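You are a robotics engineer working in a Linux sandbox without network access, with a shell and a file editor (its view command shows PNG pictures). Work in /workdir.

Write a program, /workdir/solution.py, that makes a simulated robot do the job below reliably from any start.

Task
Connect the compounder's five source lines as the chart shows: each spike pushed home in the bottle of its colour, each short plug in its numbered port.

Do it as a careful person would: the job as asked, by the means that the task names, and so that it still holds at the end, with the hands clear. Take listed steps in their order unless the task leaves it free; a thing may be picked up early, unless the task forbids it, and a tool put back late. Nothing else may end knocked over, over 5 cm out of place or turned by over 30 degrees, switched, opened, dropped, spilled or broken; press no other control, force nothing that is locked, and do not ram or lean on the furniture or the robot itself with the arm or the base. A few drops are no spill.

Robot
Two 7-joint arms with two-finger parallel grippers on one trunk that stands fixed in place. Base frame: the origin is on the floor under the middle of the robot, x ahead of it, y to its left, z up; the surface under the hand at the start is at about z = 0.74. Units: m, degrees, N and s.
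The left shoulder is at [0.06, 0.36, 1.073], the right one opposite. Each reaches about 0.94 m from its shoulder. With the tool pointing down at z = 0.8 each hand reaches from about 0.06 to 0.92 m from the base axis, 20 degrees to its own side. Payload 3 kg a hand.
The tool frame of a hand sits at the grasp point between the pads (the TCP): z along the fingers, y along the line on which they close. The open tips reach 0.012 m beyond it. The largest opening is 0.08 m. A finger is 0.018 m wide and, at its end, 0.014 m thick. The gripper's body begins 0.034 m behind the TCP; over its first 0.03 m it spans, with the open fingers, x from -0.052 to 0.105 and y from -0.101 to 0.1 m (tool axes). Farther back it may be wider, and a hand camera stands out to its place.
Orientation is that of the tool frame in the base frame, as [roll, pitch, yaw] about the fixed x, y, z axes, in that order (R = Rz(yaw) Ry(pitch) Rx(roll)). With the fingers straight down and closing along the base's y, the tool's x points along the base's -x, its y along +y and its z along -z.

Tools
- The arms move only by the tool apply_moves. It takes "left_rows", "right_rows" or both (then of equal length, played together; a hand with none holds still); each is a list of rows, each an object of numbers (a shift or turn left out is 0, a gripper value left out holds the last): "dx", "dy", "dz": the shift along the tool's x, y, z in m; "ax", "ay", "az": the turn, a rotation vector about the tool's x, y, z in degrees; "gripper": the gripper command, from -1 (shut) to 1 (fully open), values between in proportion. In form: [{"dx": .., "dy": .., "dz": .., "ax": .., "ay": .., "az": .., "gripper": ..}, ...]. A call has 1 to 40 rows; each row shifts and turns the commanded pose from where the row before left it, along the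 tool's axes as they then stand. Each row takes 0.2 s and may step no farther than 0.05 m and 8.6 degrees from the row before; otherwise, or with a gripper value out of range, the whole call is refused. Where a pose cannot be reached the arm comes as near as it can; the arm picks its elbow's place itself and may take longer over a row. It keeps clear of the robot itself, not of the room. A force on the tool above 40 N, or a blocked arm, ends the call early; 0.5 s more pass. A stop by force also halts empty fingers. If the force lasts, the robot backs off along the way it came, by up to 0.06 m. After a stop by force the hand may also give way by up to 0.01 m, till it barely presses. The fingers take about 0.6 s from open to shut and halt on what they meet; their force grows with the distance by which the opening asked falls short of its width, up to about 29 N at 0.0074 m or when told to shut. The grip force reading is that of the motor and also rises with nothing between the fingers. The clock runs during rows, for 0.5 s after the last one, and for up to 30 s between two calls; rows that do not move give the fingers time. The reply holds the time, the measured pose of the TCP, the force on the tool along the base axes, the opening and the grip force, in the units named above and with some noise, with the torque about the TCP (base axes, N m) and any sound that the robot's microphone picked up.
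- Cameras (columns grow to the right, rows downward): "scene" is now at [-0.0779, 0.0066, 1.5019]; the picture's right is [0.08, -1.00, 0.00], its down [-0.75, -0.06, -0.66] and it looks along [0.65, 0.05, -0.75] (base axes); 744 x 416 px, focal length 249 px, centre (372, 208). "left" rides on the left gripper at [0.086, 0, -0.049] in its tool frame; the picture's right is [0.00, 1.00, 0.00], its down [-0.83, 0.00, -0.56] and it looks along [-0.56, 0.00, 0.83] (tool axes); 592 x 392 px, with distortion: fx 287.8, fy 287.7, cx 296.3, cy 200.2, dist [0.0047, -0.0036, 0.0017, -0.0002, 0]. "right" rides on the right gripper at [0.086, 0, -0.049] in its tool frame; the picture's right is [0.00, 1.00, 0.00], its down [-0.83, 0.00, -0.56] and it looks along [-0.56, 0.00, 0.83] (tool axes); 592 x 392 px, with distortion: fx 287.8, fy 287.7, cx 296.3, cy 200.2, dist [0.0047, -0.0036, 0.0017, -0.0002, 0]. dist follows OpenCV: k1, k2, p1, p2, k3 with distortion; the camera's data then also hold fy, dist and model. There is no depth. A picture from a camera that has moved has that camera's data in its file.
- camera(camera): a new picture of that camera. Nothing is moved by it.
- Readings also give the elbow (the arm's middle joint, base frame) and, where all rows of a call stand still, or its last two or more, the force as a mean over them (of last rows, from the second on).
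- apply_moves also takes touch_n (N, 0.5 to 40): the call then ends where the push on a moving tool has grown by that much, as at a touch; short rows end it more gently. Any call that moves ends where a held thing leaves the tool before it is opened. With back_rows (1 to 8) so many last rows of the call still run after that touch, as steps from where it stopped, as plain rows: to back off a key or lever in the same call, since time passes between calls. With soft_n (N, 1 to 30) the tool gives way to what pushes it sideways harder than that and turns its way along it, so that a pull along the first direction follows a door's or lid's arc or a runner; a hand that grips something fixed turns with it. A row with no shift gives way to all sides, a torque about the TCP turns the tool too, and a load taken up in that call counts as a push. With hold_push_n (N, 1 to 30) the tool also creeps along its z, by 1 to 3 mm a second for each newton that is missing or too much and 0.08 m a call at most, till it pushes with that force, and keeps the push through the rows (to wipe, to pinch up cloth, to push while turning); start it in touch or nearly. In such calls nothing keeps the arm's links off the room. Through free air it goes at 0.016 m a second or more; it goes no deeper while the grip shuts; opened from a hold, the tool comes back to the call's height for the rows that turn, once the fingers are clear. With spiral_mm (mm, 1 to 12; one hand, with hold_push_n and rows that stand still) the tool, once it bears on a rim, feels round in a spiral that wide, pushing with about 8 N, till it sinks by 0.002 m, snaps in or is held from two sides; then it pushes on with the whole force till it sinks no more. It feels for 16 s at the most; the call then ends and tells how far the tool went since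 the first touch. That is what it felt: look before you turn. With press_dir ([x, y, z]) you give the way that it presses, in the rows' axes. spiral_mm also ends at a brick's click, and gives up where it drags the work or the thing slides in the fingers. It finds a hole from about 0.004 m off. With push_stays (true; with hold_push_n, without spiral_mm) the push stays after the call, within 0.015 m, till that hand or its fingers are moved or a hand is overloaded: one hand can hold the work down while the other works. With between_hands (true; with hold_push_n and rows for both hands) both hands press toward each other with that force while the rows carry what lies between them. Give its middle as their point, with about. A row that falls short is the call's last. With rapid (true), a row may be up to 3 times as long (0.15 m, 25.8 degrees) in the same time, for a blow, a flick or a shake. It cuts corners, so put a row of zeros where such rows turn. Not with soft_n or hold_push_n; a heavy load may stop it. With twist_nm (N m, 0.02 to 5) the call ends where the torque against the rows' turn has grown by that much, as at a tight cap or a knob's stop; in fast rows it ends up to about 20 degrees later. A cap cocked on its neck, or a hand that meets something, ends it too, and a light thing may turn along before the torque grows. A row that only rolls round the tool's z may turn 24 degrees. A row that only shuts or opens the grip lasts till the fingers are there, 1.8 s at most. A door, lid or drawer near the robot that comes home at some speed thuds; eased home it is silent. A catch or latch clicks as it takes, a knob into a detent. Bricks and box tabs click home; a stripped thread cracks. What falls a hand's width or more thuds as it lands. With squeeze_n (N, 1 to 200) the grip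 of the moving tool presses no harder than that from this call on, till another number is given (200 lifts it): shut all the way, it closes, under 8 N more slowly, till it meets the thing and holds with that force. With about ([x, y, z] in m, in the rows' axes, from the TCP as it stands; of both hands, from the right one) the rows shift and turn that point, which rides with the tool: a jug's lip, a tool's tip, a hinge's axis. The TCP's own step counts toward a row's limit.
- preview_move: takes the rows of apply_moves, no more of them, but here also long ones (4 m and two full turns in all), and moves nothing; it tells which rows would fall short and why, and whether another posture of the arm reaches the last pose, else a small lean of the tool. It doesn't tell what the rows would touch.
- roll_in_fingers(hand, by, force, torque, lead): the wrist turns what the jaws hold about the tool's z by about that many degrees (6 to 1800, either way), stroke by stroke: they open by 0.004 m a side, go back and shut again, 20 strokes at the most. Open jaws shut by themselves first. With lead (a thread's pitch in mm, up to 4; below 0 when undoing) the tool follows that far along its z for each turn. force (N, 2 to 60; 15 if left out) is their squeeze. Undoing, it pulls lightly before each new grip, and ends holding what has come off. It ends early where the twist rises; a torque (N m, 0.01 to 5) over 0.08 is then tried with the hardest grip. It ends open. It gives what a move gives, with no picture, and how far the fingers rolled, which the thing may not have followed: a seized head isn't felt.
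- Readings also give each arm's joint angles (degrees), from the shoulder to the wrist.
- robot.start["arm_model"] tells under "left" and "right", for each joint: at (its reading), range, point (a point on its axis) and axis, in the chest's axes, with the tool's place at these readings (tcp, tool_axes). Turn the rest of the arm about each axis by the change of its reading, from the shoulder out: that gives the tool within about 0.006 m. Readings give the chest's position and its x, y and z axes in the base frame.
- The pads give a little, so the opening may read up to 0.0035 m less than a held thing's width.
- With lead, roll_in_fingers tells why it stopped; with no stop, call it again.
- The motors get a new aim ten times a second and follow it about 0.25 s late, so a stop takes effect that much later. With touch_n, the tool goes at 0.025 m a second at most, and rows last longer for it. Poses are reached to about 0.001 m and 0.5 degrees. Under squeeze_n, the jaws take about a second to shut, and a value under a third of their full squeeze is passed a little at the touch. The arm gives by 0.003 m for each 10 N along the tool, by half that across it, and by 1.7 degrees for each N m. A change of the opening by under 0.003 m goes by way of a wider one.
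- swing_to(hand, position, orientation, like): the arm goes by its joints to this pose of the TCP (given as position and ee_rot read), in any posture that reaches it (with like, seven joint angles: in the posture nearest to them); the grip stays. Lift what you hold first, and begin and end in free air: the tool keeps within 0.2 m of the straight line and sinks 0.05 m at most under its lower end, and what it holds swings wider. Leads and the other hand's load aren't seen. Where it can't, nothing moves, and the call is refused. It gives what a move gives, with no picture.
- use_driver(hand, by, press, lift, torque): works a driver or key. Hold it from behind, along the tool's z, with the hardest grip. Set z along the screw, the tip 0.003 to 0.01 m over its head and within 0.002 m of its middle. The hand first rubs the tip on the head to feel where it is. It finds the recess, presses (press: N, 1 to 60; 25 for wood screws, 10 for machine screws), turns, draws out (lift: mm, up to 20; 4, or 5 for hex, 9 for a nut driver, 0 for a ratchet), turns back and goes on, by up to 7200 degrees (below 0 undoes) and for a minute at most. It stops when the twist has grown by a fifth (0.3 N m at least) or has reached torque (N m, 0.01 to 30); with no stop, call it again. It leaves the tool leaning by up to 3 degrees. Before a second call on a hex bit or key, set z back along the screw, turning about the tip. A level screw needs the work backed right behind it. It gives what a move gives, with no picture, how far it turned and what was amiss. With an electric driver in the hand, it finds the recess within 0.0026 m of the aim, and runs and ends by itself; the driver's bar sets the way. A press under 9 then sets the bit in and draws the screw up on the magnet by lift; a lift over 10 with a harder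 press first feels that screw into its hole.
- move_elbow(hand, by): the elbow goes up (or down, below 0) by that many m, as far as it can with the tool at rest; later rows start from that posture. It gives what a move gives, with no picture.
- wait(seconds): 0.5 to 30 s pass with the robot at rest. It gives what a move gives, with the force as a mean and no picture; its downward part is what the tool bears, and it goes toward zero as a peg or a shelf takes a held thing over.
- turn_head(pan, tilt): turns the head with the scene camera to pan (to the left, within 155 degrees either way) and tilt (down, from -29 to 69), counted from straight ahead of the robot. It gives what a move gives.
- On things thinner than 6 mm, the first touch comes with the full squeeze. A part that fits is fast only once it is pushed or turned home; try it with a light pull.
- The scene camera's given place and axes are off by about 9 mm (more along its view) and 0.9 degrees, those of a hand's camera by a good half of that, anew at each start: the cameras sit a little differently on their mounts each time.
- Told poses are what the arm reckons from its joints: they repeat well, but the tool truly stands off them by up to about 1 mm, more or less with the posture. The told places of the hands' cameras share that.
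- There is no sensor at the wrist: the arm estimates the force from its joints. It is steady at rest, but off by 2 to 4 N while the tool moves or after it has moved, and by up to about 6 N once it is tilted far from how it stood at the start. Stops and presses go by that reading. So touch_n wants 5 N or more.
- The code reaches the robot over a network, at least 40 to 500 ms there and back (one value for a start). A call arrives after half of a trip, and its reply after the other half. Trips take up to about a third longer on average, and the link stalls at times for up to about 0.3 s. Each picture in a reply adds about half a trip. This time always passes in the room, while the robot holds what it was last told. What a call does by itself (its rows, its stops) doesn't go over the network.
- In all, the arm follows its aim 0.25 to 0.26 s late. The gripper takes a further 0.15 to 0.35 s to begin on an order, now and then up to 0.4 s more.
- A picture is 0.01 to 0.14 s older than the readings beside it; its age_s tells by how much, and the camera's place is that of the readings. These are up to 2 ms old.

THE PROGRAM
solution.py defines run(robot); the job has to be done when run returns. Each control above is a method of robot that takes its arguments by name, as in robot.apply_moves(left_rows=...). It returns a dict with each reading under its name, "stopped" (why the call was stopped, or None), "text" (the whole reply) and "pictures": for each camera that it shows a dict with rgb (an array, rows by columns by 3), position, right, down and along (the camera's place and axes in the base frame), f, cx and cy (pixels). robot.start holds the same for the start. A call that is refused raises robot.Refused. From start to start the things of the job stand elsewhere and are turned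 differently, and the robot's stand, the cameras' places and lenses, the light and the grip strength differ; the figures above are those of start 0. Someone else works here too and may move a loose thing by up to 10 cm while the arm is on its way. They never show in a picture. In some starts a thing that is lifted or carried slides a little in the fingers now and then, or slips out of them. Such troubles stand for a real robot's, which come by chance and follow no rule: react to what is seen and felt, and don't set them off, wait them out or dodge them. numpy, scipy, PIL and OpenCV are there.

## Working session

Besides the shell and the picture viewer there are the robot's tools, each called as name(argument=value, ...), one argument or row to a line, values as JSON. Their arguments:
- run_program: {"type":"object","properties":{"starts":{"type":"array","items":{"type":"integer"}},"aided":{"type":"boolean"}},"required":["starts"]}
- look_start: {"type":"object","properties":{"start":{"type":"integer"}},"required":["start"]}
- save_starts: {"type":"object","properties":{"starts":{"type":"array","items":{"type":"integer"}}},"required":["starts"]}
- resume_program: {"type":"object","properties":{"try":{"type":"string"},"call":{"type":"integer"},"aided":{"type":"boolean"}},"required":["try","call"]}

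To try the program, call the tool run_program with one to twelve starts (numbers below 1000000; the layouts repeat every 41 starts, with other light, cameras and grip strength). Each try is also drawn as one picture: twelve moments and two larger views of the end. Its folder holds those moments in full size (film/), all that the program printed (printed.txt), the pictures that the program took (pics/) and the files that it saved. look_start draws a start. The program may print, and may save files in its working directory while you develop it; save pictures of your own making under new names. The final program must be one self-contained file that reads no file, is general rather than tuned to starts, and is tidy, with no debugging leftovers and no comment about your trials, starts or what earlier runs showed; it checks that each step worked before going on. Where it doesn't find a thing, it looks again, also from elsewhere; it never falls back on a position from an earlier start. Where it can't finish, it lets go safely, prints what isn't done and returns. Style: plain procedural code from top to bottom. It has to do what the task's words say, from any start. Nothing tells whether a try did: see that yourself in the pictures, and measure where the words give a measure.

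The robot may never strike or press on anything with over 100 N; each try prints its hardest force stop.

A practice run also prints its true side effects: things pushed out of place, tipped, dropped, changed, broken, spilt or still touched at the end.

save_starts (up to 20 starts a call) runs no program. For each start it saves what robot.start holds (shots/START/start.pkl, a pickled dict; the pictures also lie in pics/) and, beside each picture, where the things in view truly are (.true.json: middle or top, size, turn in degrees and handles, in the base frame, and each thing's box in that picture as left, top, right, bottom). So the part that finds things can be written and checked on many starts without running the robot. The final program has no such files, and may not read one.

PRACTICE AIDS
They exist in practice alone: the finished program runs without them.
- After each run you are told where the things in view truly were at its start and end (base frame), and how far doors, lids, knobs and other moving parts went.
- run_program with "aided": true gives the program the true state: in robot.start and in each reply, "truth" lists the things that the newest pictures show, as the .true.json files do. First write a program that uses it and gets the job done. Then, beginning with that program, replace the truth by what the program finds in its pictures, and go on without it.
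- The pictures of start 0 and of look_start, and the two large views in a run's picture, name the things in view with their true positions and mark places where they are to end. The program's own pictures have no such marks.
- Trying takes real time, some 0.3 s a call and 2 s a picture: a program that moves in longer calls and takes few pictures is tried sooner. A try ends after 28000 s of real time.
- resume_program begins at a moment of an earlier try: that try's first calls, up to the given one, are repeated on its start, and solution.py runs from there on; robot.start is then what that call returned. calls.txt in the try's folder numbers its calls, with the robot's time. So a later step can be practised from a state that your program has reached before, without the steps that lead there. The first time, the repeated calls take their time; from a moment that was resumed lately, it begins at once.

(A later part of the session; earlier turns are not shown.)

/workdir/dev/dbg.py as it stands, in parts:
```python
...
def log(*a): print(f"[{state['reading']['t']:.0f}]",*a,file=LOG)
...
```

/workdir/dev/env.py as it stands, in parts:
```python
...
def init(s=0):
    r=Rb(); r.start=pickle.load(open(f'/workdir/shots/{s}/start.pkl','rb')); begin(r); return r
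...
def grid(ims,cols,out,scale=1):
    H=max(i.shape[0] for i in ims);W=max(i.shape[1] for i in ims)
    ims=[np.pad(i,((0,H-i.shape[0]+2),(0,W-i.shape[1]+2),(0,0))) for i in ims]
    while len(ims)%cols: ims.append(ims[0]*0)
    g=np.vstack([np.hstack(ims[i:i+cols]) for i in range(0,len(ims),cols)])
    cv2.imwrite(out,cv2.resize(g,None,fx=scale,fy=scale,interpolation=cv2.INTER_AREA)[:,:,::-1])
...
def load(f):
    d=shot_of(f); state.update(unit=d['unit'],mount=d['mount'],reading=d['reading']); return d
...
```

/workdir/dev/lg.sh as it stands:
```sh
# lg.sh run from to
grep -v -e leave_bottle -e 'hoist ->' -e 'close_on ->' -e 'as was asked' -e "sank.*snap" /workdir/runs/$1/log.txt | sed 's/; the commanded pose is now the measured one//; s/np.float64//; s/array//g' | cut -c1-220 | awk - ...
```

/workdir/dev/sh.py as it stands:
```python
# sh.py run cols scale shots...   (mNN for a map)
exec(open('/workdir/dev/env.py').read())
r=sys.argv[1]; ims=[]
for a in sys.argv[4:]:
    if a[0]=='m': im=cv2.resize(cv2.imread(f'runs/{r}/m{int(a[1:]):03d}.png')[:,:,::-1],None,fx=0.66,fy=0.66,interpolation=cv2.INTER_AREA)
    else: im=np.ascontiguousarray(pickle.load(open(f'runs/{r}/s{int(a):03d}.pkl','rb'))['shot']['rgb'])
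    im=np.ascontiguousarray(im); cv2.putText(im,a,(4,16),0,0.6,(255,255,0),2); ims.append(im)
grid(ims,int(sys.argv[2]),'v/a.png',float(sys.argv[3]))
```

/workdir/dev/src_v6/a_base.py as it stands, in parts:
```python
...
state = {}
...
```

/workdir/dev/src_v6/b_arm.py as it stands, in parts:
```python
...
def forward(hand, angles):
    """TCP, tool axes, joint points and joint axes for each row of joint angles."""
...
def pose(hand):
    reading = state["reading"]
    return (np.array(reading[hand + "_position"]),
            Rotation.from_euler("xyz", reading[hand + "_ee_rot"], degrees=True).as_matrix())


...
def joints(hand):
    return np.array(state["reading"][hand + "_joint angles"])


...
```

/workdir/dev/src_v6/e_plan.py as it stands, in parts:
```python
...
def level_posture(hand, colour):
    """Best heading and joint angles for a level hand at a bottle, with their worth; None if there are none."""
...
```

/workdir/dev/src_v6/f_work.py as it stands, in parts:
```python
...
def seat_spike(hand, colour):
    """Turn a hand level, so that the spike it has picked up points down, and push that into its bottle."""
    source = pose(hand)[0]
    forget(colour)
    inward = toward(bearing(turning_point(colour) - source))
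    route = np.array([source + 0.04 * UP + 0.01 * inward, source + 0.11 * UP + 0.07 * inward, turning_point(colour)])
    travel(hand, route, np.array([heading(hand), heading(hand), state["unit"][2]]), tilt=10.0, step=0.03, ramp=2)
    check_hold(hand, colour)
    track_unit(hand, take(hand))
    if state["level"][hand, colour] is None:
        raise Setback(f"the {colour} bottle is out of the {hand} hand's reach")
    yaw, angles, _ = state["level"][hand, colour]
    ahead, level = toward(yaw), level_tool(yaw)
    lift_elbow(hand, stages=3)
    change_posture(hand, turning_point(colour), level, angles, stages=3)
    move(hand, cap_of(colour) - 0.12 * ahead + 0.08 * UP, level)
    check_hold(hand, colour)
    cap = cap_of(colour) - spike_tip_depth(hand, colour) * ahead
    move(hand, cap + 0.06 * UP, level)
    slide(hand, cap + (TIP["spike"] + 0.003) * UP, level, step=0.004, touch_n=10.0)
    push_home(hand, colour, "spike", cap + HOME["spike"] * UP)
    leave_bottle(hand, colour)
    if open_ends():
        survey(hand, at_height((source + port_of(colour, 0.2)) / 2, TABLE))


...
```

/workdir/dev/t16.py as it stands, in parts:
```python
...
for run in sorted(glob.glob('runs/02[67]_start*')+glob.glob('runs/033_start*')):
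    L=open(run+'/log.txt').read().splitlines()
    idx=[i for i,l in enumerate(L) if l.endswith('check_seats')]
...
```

View /workdir/v/b.png

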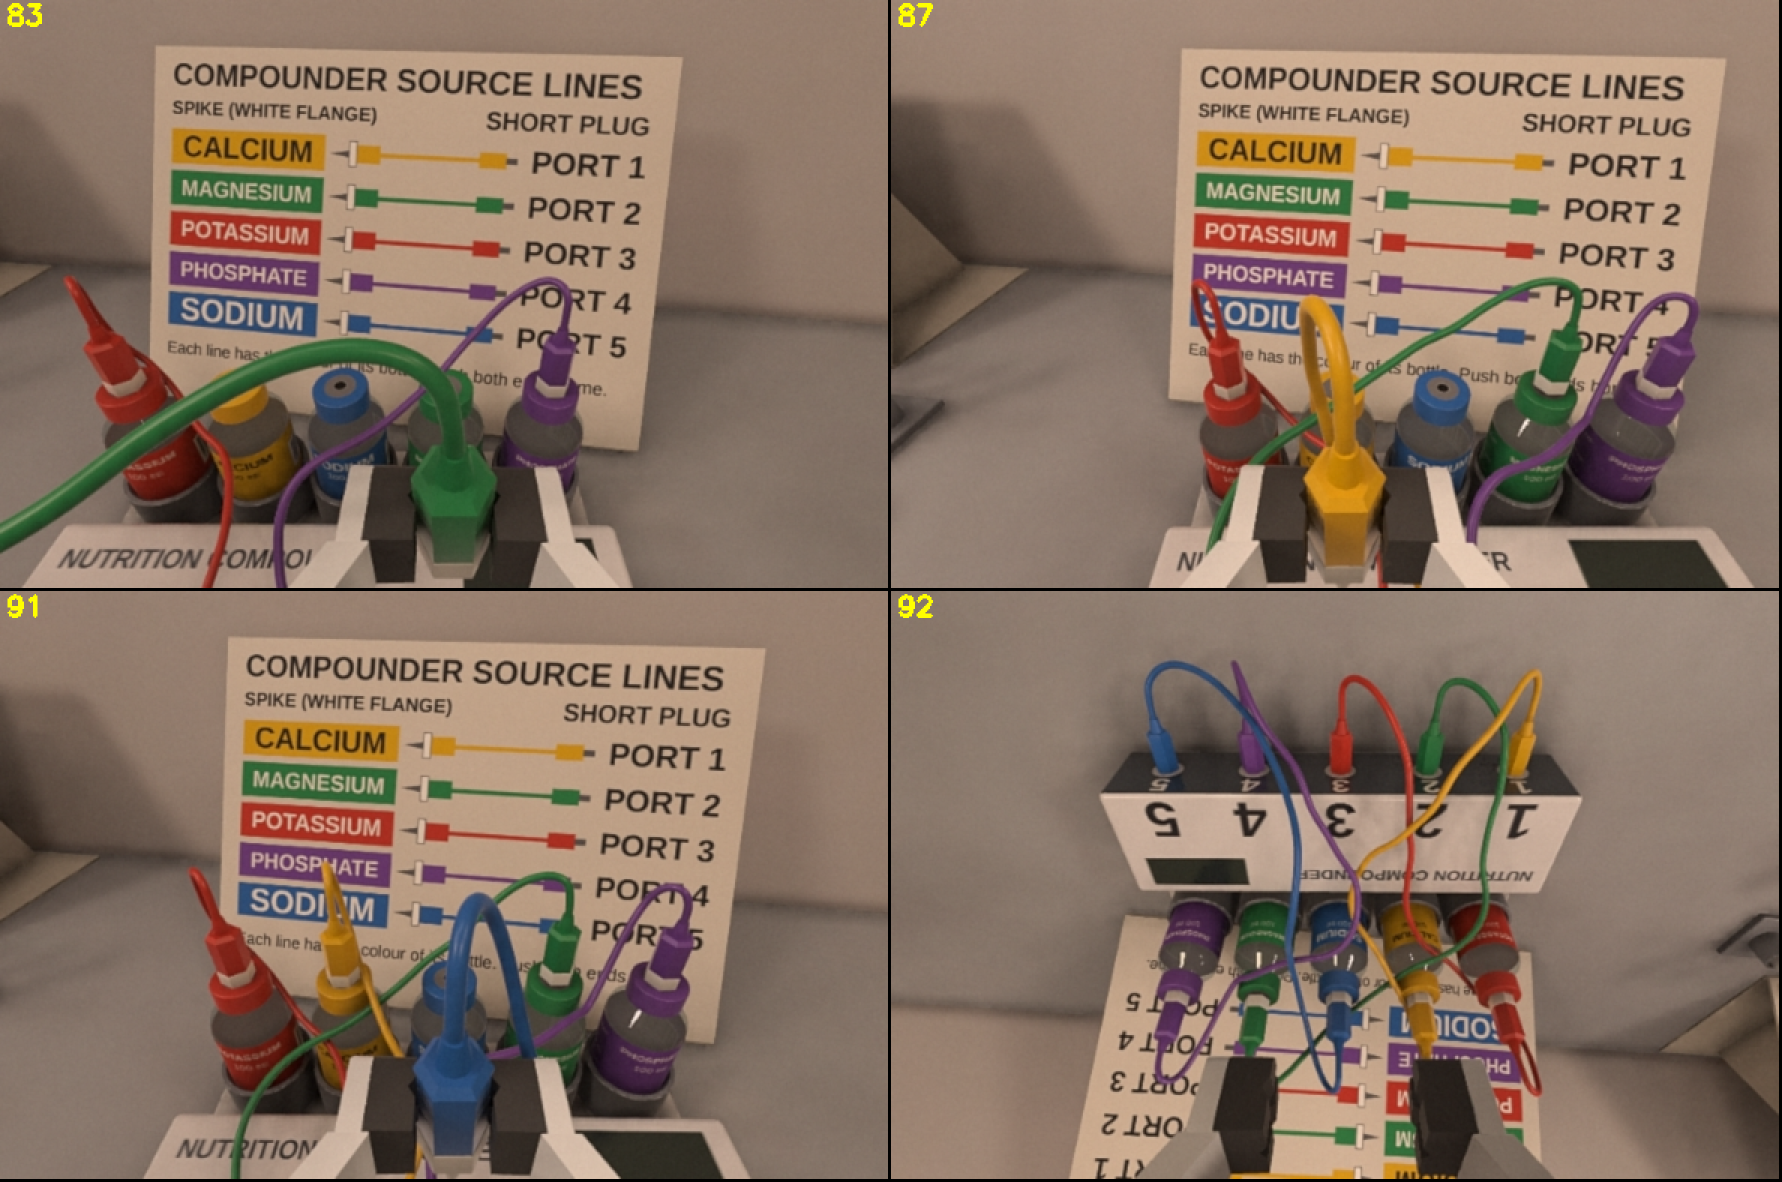

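View /workdir/v/a.png

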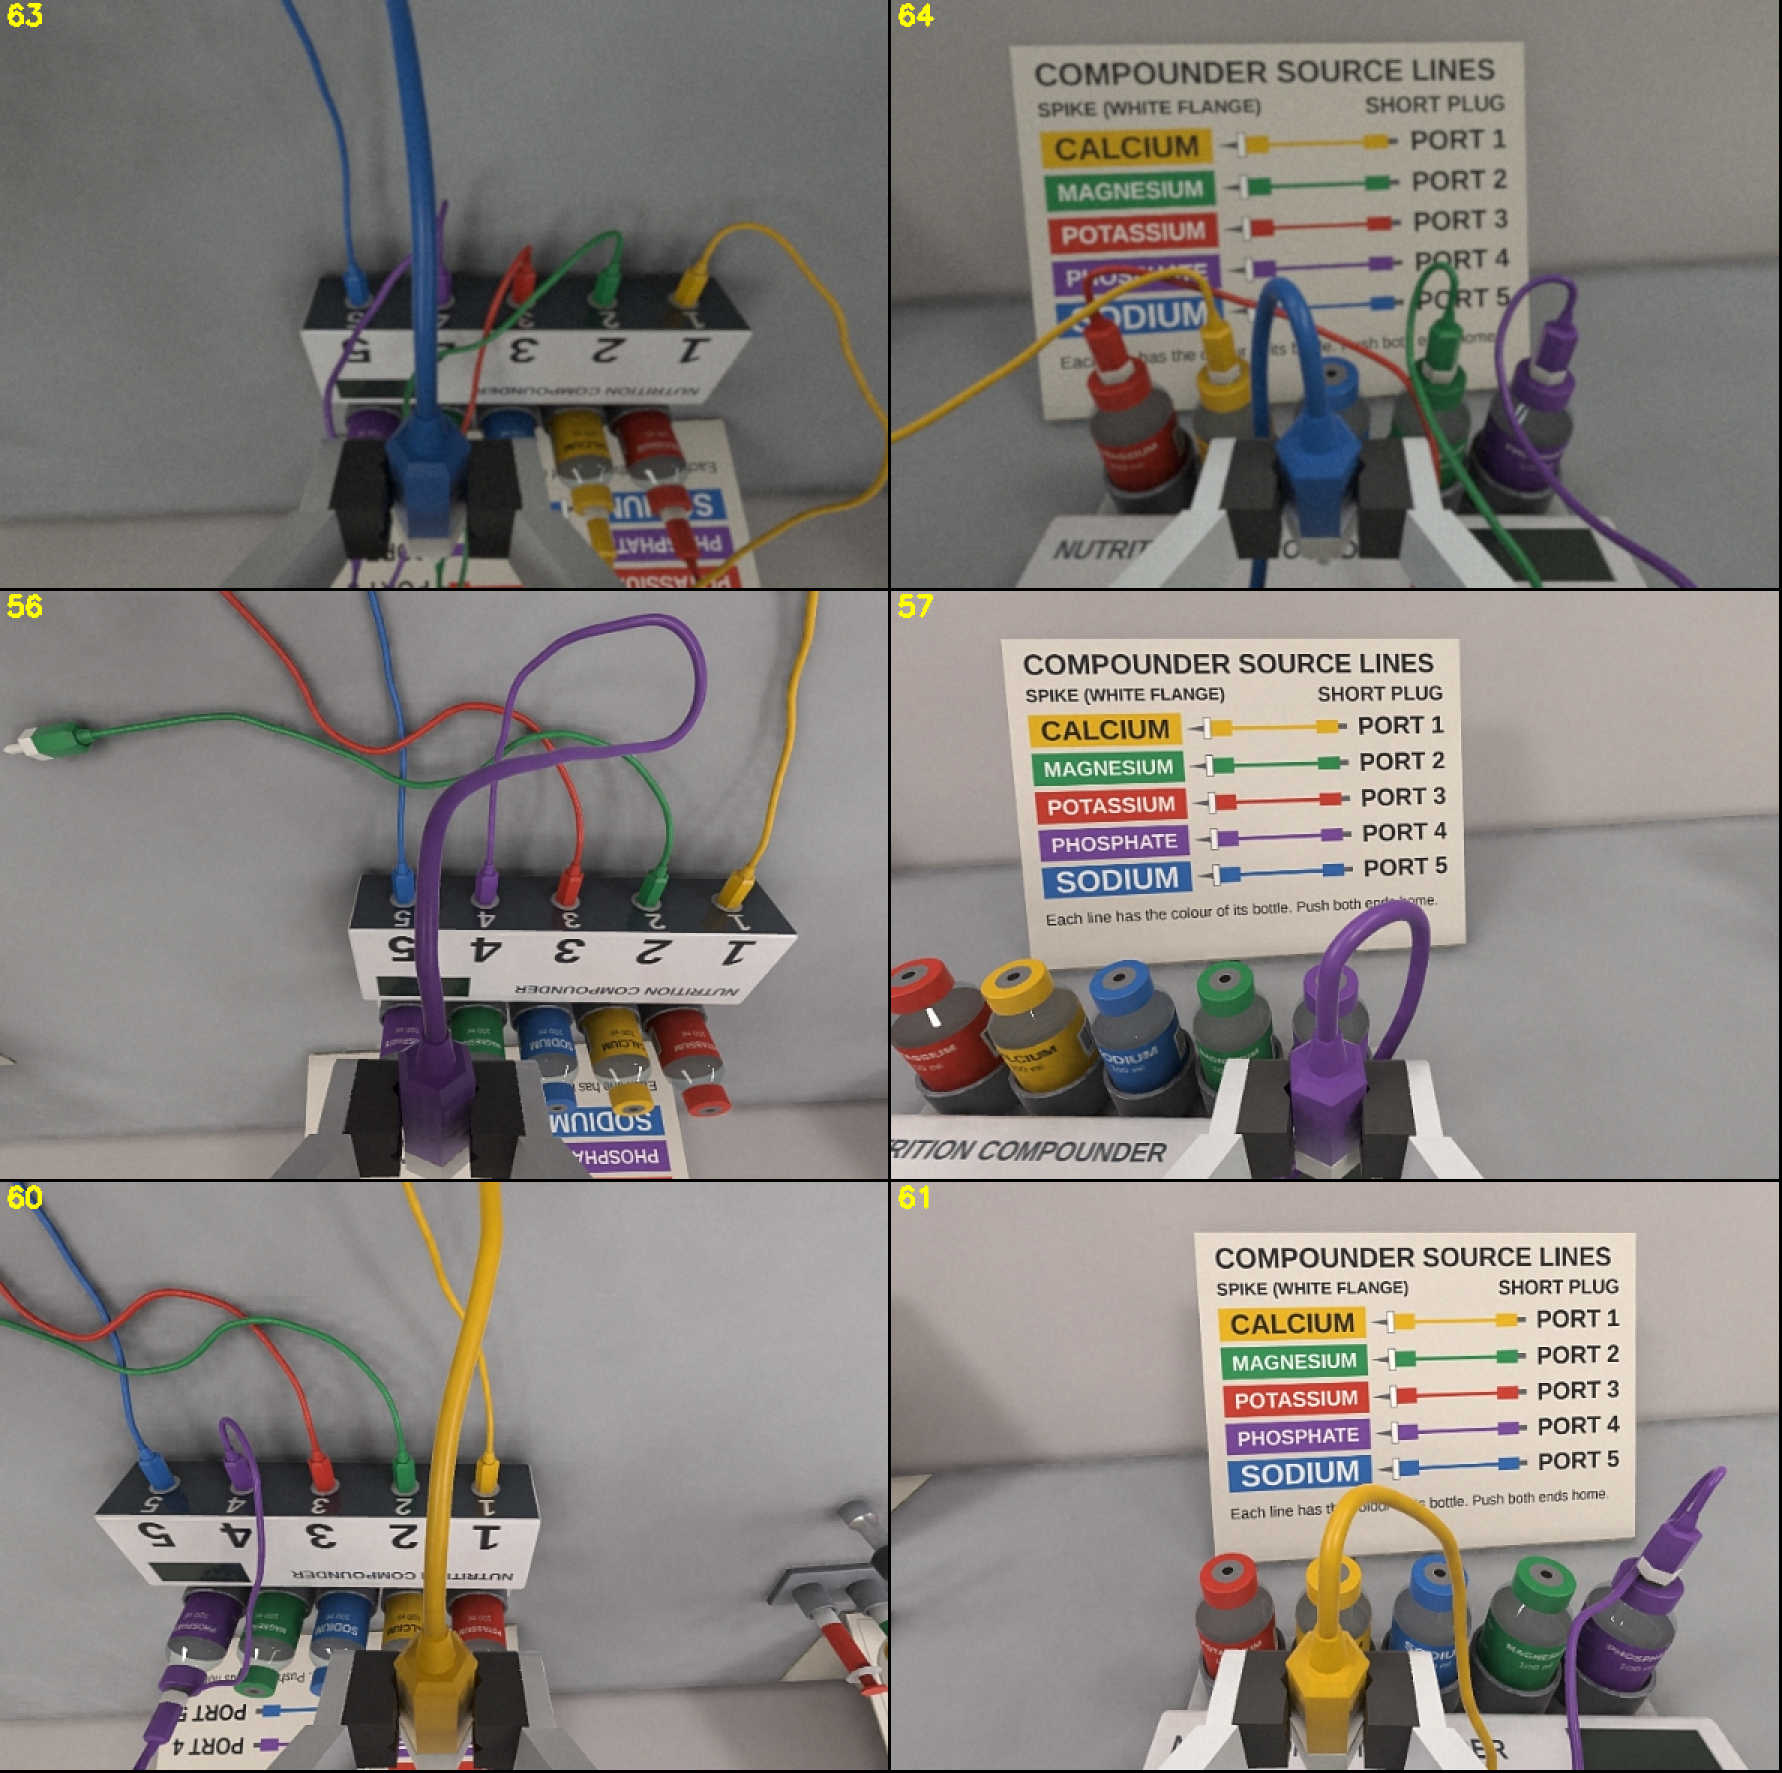

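```bash
cd /workdir; ls dev; grep -l -i 'resume' dev/* 2>/dev/null; ls runs | grep -i -v '^0[0-3][0-9]_start[0-9]*$' | head; cat dev/env.py; head -5 runs/037_start20/calls.txt | cut -c1-200; awk '$0 ~ /t=5[6-9][0-9]|t=60[0-9]/' runs/037_start20/calls.txt | cut -c1-160 | head -40
```

```text
build.sh
ctruth.pkl
dbg.py
depths.pkl
e1.py
e10.py
e11.py
e12.py
e13.py
e14.py
e15.py
e16.py
e17.py
e18.py
e19.py
e2.py
e20.py
e21.py
e22.py
e3.py
e4.py
e5.py
e6.py
e7.py
e8.py
e9.py
ed.py
env.py
geo.py
geo2.py
geo3.py
held.pkl
jump.py
kin.py
kin2.py
lg.sh
lib0.py
lib1.py
lib2.py
mont.py
mv.py
profiles.pkl
restore.py
sh.py
spikes.pkl
src_v1
src_v2
src_v3
src_v4
src_v5
src_v6
sv.py
t1.py
t10.py
t11.py
t12.py
t13.py
t14.py
t15.py
t16.py
t17.py
t18.py
t19.py
t2.py
t3.py
t4.py
t5.py
t6.py
t7.py
t8.py
t9.py
vw.py
x0.pkl
z1.py
zoom.py
import glob,pickle,sys,time
exec(''.join(open(f).read() for f in sorted(glob.glob('/workdir/src/*.py'))))
np.set_printoptions(precision=4,suppress=True,linewidth=200)
class Rb: pass
def init(s=0):
    r=Rb(); r.start=pickle.load(open(f'/workdir/shots/{s}/start.pkl','rb')); begin(r); return r
def u8(im): return np.clip(im*125,0,255).astype(np.uint8)
def grid(ims,cols,out,scale=1):
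    H=max(i.shape[0] for i in ims);W=max(i.shape[1] for i in ims)
    ims=[np.pad(i,((0,H-i.shape[0]+2),(0,W-i.shape[1]+2),(0,0))) for i in ims]
    while len(ims)%cols: ims.append(ims[0]*0)
    g=np.vstack([np.hstack(ims[i:i+cols]) for i in range(0,len(ims),cols)])
    cv2.imwrite(out,cv2.resize(g,None,fx=scale,fy=scale,interpolation=cv2.INTER_AREA)[:,:,::-1])
def shot_of(f):
    d=pickle.load(open(f,'rb')); d['shot']=balanced(d['shot']); return d
DEBUG=[]
def load(f):
    d=shot_of(f); state.update(unit=d['unit'],mount=d['mount'],reading=d['reading']); return d
COL=dict(red=(255,0,0),yellow=(255,220,0),green=(0,200,0),blue=(40,90,255),purple=(200,0,255))
def mapview():
    im=np.full(MAP_SHAPE+(3,),150,np.uint8); im[state['marked']]=120; im[state['room']==0]=40; im[~state['on_table']]=(110,80,60)
    for c in HUES: im[state['coloured'][c]]=np.array(COL[c])//2
    px=lambda p:(int(round((p[1]-MAP_ORIGIN[1])/CELL)),int(round((p[0]-MAP_ORIGIN[0])/CELL)))
    for c,l in state['lines'].items():
        im[l['mask']]=COL[c]
    for c,l in state['lines'].items():
        for k,(p,h) in l['ends'].items(): cv2.line(im,px(p),px(p+0.04*toward(h)),(255,255,255) if k=='spike' else (0,0,0),2)
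    return im
def survey_offline(s):
    fs=sorted(glob.glob(f'/workdir/runs/017_start{s}/s*.pkl')); new_map(); T={}
    for i in (7,6,14,13):
        d=load(fs[i]); absorb(d['shot']['camera'],d['shot']); T.update({t['name']:t for t in d['truth']})
    find_table_edge(); read_map(); return T
LAY=(0,1,2,4,5,6,9,10,16,17,18,19)
1 3.9 s apply_moves
2 5.7 s swing_to
3 8.3 s apply_moves
4 8.4 s camera
5 13.0 s apply_moves
```

```bash
cd /workdir; sh dev/lg.sh 037_start21 540 740; sh dev/lg.sh 037_start25 730 960
```

```text
[548]    pushed green plug [-0.0031 -0.0008  0.0022] ['heard: snap'] 7
(49) (50) [557]    landed [-0.041 -0.014] -17 graspable
[557] work_on green spike
(51) [562]    grasp left [0.5817 0.4549] 58 0.025 
[568]    closed 0.0154 0.7536
(52) [572]    housing 0.97 [ 0.7 -0.8] 0.0
(53) [580]    depth 6.2 [] 0.0154
[580]    pivot -1.0 []
[588]    pushed green spike [-0.0002  0.0001  0.0012] ['heard: snap'] 5
[600]    !  ['heard: pop'] [0.7457 0.0729 0.9518] [3.2, -0.3, 2.6]
(54) [616] check_seats
(55) [619]    housing 0.99 [ 0.7 -0.8] 0.0
[619]    NOT SEEN seated green plug
[619]    NOT SEEN seated purple plug
(56) [620]    NOT SEEN seated green plug
(57) [622]    NOT SEEN seated green plug
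[622] survey_table
(58) (59) (60) (61) [641] work_on green plug
[641] look_for green
[641] survey_table
(62) (63) (64) (65) (66) (67) (68) (69) [680]    elbow left [-14.  -3. -31. 118.  -2.  65. -14.] 1
(70) (71) (72) [689] free_line green
[689]   FAIL in free_line Setback the green line cannot be taken where it lies [ 0.7387 -0.301   1.0487] [ 3.  37.5  2.6 65.  -0.4 92.7  5.3] 0.0798
[689]   SETBACK in g ('green', 'plug')
[689] tidy_up
[690] check_seats
(73) [693]    housing 0.99 [-0.   0.8] 0.0
[693] survey_table
(74) (75) (76) (77) [713] work_on green plug
[713] shift_line blue spike
[716]    elbow left [ -2.  10.  44. 126. -10.  47.  63.] 2
(78) [721]    grasp left [0.468  0.0039] 0 0.022 
[730]    closed 0.0027 0.7539
[730]   FAIL in cable_route Setback there is no free place for the blue line [0.4679 0.0035 0.7539] [ 39.1  33.3   1.7 126.2  -2.7  20.5  43.3] 0.0027
[730]   SETBACK in g ('green', 'plug')
[730] tidy_up
[738] check_seats
(79) [740]    housing 0.99 [ 0.7 -0.8] 0.0
[740]    NOT SEEN seated purple plug
(60) [742] work_on red spike
[742] shift_line red spike
(61) [745]    grasp left [0.3849 0.1087] 330 0.022 
[754]    closed 0.003 0.7533
[754]    cable_route -> (([ 0.4706, -0.0434,  0.9072]), ([ 0.5337, -0.0204,  0.77  ]), (380.0))
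(62) (63) [769] work_on red spike
[769] shift_line red spike
(64) [779]    grasp left [0.502  0.0151] 135 0.022 
[788]    closed 0.0033 0.7534
[788]    cable_route -> (([ 0.5306, -0.2234,  0.8564]), ([ 0.546 , -0.2178,  0.77  ]), (200.0))
[792]    !  ['heard: pop'] [ 0.5302 -0.2245  0.8562] [0.6, 1.6, 0.0]
[804]    elbow left [-12.  -3. -32. 118.  -2.  65. -14.] 1
(65) (66) [820] check_seats
(67) [822]    housing 0.96 [0. 0.] 0.0
[822]    NOT SEEN seated red plug
(68) [824]    NOT SEEN seated red plug
(69) [826]    NOT SEEN seated red plug
[826] survey_table
(70) (71) (72) (73) [844] work_on red plug
(74) [852]    grasp right [ 0.4515 -0.0507] 132 0.023 
[858]    closed 0.0132 0.7539
[858]    route [ 0.4525 -0.2137  1.22  ] 427.0 spike at [ 0.4447 -0.2321]
(75) [874]    depth 7.2 [] 0.0132
[884]    pushed red plug [-0.0016 -0.0003  0.0008] ['heard: snap'] 7
(76) [888]    landed [-0.026 -0.003] -26 graspable
[888] work_on red spike
[894]    elbow right [-11.  -4. -33. 118.  -2.  65. -13.] 1
[904]    elbow left [ 25.  37.  38.  90. -25.  62. -70.] 2
(77) [908]    grasp left [ 0.4516 -0.208 ] -140 0.025 
[914]    closed 0.0158 0.7539
(78) [921]    housing 0.94 [0. 0.] 0.0
(79) [928]    depth 8.8 [] 0.0155
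[928]    pivot -1.5 []
[953]    !  ['heard: snap'] [0.7824 0.238  0.8844] [-2.4, 2.1, 24.0]
[955]    pushed red spike [-0.0006  0.0006  0.0011] ['heard: snap'] 23
```

```bash
cd /workdir; cat dev/restore.py; cat dev/e20.py | head -40; awk '$2>560 && $2<625' runs/037_start20/calls.txt | tr '\n' ';'; echo; awk '$2>560 && $2<625' runs/037_start21/calls.txt | tr '\n' ';'; python dev/sh.py 037_start21 3 1 51 52 53 55 56 57 m59 m61 m72
```

```text
def restore(robot,lay,pk):
    st=pickle.load(open(f'/workdir/shots/{lay}/start.pkl','rb'))
    class R: start=st
    begin(R); state['robot']=robot; state['reading']=robot.start
    d=pickle.load(open(pk,'rb')); state.update(unit=d['unit'],mount=d['mount'],seated=d['seated'],hand=d['shot']['camera'],bottles=['red','yellow','blue','green','purple'])
    state['units']={h:d['unit'] for h in HANDS}
    return d
def run(robot):
    d=restore(robot,14,'/workdir/runs/033_start55/s061.pkl'); state['chart']=['yellow','green','red','purple','blue']; state['held']='spike'
    hand,colour='right','yellow'
    yaw=bearing(pose(hand)[1][:,2]); ahead, level = toward(yaw), level_tool(yaw)
    global send
    s0=send
    def send(h,rows,**k):
        r=s0(h,rows,**k); take(h)
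        log(k,pose(h)[0],r[h+'_force'],opening(h),r['stopped'],[l for l in r['text'].splitlines() if ':' not in l[:24]][:3],[(t['centre'],t.get('tilt')) for t in state['truth'] or [] if t['name'] in('yellow line spike','calcium bottle')])
        return r
    cap = cap_of(colour) - 0.00775 * ahead
    move(hand, cap + 0.06 * UP, level)
    slide(hand, cap + (TIP["spike"] + 0.003) * UP, level, step=0.004, touch_n=10.0)
    push_home(hand, colour, "spike", cap + HOME["spike"] * UP)
275 561.8 s apply_moves;276 563.0 s apply_moves;277 564.8 s apply_moves;278 566.0 s apply_moves;279 570.0 s apply_moves;280 570.1 s camera;281 572.1 s swing_to;282 574.4 s swing_to;283 576.6 s swing_to;284 578.6 s apply_moves;285 578.7 s camera;286 580.5 s apply_moves;287 582.1 s apply_moves;288 586.3 s apply_moves;289 587.5 s apply_moves;290 588.7 s apply_moves;291 590.1 s apply_moves;292 598.7 s apply_moves;293 607.8 s apply_moves;294 608.6 s apply_moves;295 613.6 s swing_to;296 615.4 s apply_moves;297 615.5 s camera;298 618.4 s apply_moves;299 618.5 s camera;300 620.0 s apply_moves;301 620.0 s camera;302 622.0 s apply_moves;303 622.1 s camera;
266 560.5 s apply_moves;267 562.0 s apply_moves;268 562.1 s camera;269 563.9 s apply_moves;270 565.1 s apply_moves;271 566.9 s apply_moves;272 568.1 s apply_moves;273 571.8 s apply_moves;274 571.9 s camera;275 573.6 s swing_to;276 575.5 s swing_to;277 577.5 s swing_to;278 579.7 s apply_moves;279 579.8 s camera;280 581.7 s apply_moves;281 583.3 s apply_moves;282 586.9 s apply_moves;283 588.1 s apply_moves;284 589.5 s apply_moves;285 590.9 s apply_moves;286 600.3 s apply_moves;287 609.4 s apply_moves;288 610.2 s apply_moves;289 614.3 s swing_to;290 616.1 s apply_moves;291 616.2 s camera;292 618.7 s apply_moves;293 618.8 s camera;294 620.1 s apply_moves;295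 620.2 s camera;296 622.1 s apply_moves;297 622.2 s camera;
```

View /workdir/v/a.png

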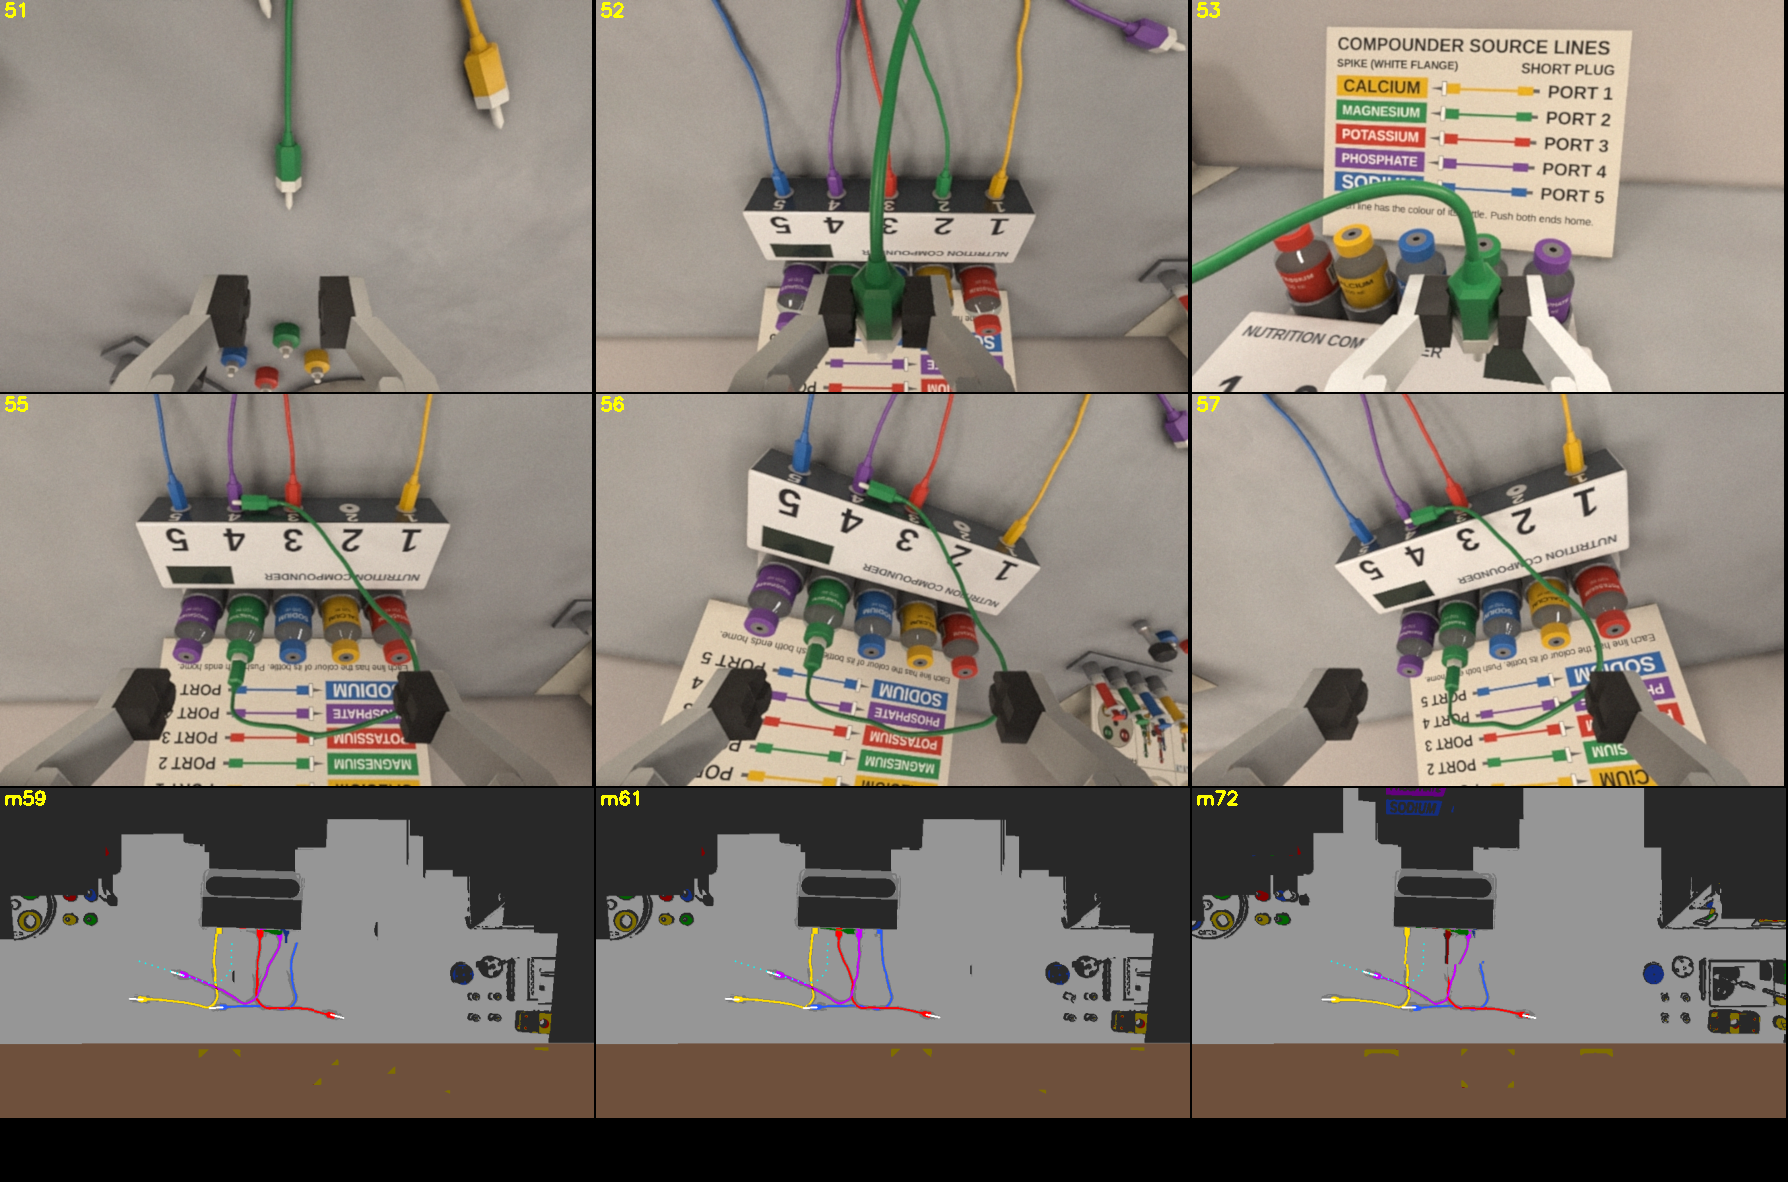

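```bash
cd /workdir; cat > dev/t20.py <<'E'
exec(open('/workdir/dev/env.py').read())
init(0)
print(state['model']['left']['range'])
state['chart']=['yellow','green','red','purple','blue']; state['bottles']=['red','yellow','blue','green','purple']
for run,n,col in (('037_start20',57,'blue'),('037_start21',52,'green')):
    d=load(f'/workdir/runs/{run}/s{n:03d}.pkl'); hand=d['shot']['camera']; print(run,hand,state['unit'],joints(hand))
    yaw,ang,w=level_posture(hand,col); print(yaw,ang.round(),w)
    start=pose(hand)[0]; a0=joints(hand)
    for s in np.linspace(0,1,7):
        p,ax,_,_=forward(hand,(a0+s*(ang-a0))[None]); print(round(s,2),(p[0]-start).round(2),'x(cable)',ax[0][:,0].round(2),'y(wing)',ax[0][:,1].round(2),'z',ax[0][:,2].round(2))
E
python dev/t20.py
```

```text
[[-164.0, 164.0], [-99.0, 99.0], [-164.0, 164.0], [6.0, 174.0], [-164.0, 164.0], [-33.0, 179.0], [-209.0, 119.0]]
037_start20 right [ 0.5986 -0.0264  9.2565] [ 17.1  -1.9  14.4 141.8  -6.9  30.6  28.2]
9.256451394697292 [ 131.   54.  -80.  150. -136.   41.   27.] 20.31939793817092
0.0 [0. 0. 0.] x(cable) [-0.97 -0.15 -0.18] y(wing) [-0.16  0.99 -0.  ] z [ 0.18  0.03 -0.98]
0.17 [-0.04 -0.01 -0.09] x(cable) [-0.85 -0.52 -0.02] y(wing) [-0.5   0.83 -0.26] z [ 0.15 -0.21 -0.97]
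0.33 [-0.07 -0.04 -0.15] x(cable) [-0.59 -0.78  0.21] y(wing) [-0.77  0.45 -0.46] z [ 0.26 -0.43 -0.86]
0.5 [-0.07 -0.08 -0.18] x(cable) [-0.25 -0.84  0.49] y(wing) [-0.83 -0.08 -0.55] z [ 0.5  -0.54 -0.68]
0.67 [-0.04 -0.1  -0.17] x(cable) [ 0.03 -0.66  0.75] y(wing) [-0.64 -0.59 -0.49] z [ 0.77 -0.46 -0.45]
0.83 [-0.01 -0.07 -0.1 ] x(cable) [ 0.13 -0.34  0.93] y(wing) [-0.26 -0.92 -0.29] z [ 0.96 -0.2  -0.21]
1.0 [-0. -0. -0.] x(cable) [-0.  0.  1.] y(wing) [ 0.16 -0.99 -0.  ] z [ 0.99  0.16 -0.  ]
037_start21 left [ 0.6744  0.1377 -1.9984] [ 21.7   4.2   2.4 133.7  -6.2  33.2  27.2]
4.001598768694222 [ 112.   39.  -73.  144. -128.   48.    7.] 24.416883053261213
0.0 [-0. -0.  0.] x(cable) [-0.99  0.03 -0.17] y(wing) [ 0.03  1.   -0.01] z [ 0.17 -0.01 -0.99]
0.17 [-0.03  0.01 -0.06] x(cable) [-0.91  0.42 -0.05] y(wing) [0.39 0.87 0.29] z [ 0.16  0.24 -0.96]
0.33 [-0.05  0.04 -0.11] x(cable) [-0.68  0.71  0.18] y(wing) [0.68 0.52 0.51] z [ 0.27  0.47 -0.84]
0.5 [-0.05  0.06 -0.12] x(cable) [-0.38  0.8   0.46] y(wing) [0.8  0.03 0.6 ] z [ 0.47  0.59 -0.65]
0.67 [-0.03  0.07 -0.11] x(cable) [-0.1   0.67  0.73] y(wing) [ 0.7  -0.48  0.53] z [ 0.71  0.56 -0.42]
0.83 [-0.01  0.05 -0.06] x(cable) [0.04 0.37 0.93] y(wing) [ 0.42 -0.85  0.32] z [ 0.91  0.37 -0.19]
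1.0 [-0. -0. -0.] x(cable) [0. 0. 1.] y(wing) [ 0.07 -1.   -0.  ] z [1.   0.07 0.  ]
```

```bash
cd /workdir; cat > dev/z2.py <<'E'
exec(open('/workdir/dev/env.py').read())
import re
ims=[]
for r in sorted(sum([glob.glob(f'runs/{p}') for p in sys.argv[1:]],[])):
    L=open(r+'/log.txt').read().splitlines(); n=None
    for i,l in enumerate(L):
        m=re.search(r'shot (\d+) (\w+)',l)
        if m: n=int(m[1]); h=m[2]
        if ' pivot ' in l:
            im=np.ascontiguousarray(pickle.load(open(f'{r}/s{n:03d}.pkl','rb'))['shot']['rgb'])
            ts=[int(x[1:x.index(']')]) for x in L[i:]]; k=next((j for j,x in enumerate(L[i:]) if 'leave_bottle' in x),0)
            cv2.putText(im,f"{r.split('start')[1]}:{n} {h[0]} {ts[min(k+1,len(ts)-1)]-ts[k]}s",(4,40),0,1.4,(255,255,0),4); ims.append(im)
grid(ims,8,'v/a.png',0.38)
E
python dev/z2.py '037*'
```

```text
(no output)
```

View /workdir/v/a.png

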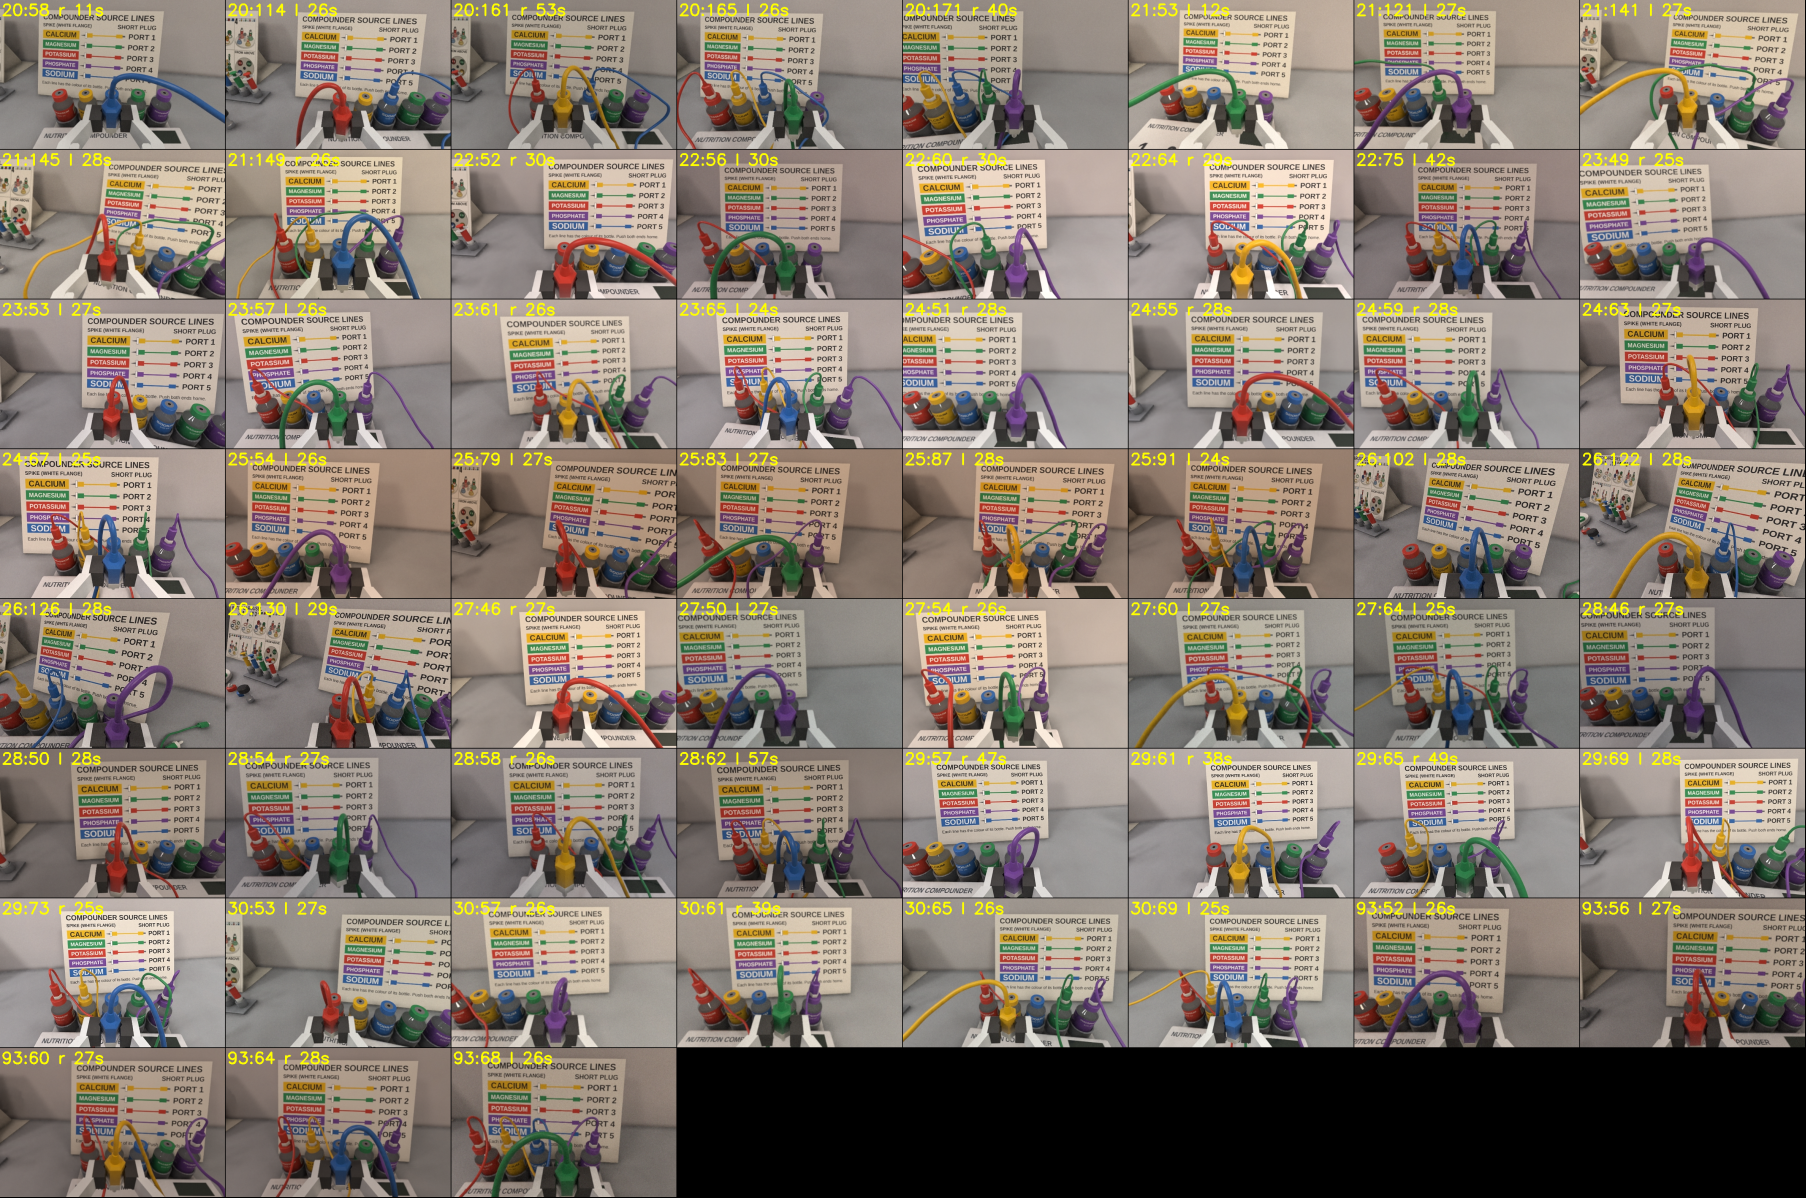

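save_starts(
  starts=[20,21,22,23,24,25,26,27,28,29,30],
)

```text
shots/20: start.pkl, pics/000_scene.true.json, pics/000_right.true.json, pics/000_left.true.json
shots/21: start.pkl, pics/000_scene.true.json, pics/000_right.true.json, pics/000_left.true.json
shots/22: start.pkl, pics/000_scene.true.json, pics/000_right.true.json, pics/000_left.true.json
shots/23: start.pkl, pics/000_scene.true.json, pics/000_right.true.json, pics/000_left.true.json
shots/24: start.pkl, pics/000_scene.true.json, pics/000_right.true.json, pics/000_left.true.json
shots/25: start.pkl, pics/000_scene.true.json, pics/000_right.true.json, pics/000_left.true.json
shots/26: start.pkl, pics/000_scene.true.json, pics/000_right.true.json, pics/000_left.true.json
shots/27: start.pkl, pics/000_scene.true.json, pics/000_right.true.json, pics/000_left.true.json
shots/28: start.pkl, pics/000_scene.true.json, pics/000_right.true.json, pics/000_left.true.json
shots/29: start.pkl, pics/000_scene.true.json, pics/000_right.true.json, pics/000_left.true.json
shots/30: start.pkl, pics/000_scene.true.json, pics/000_right.true.json, pics/000_left.true.json
```

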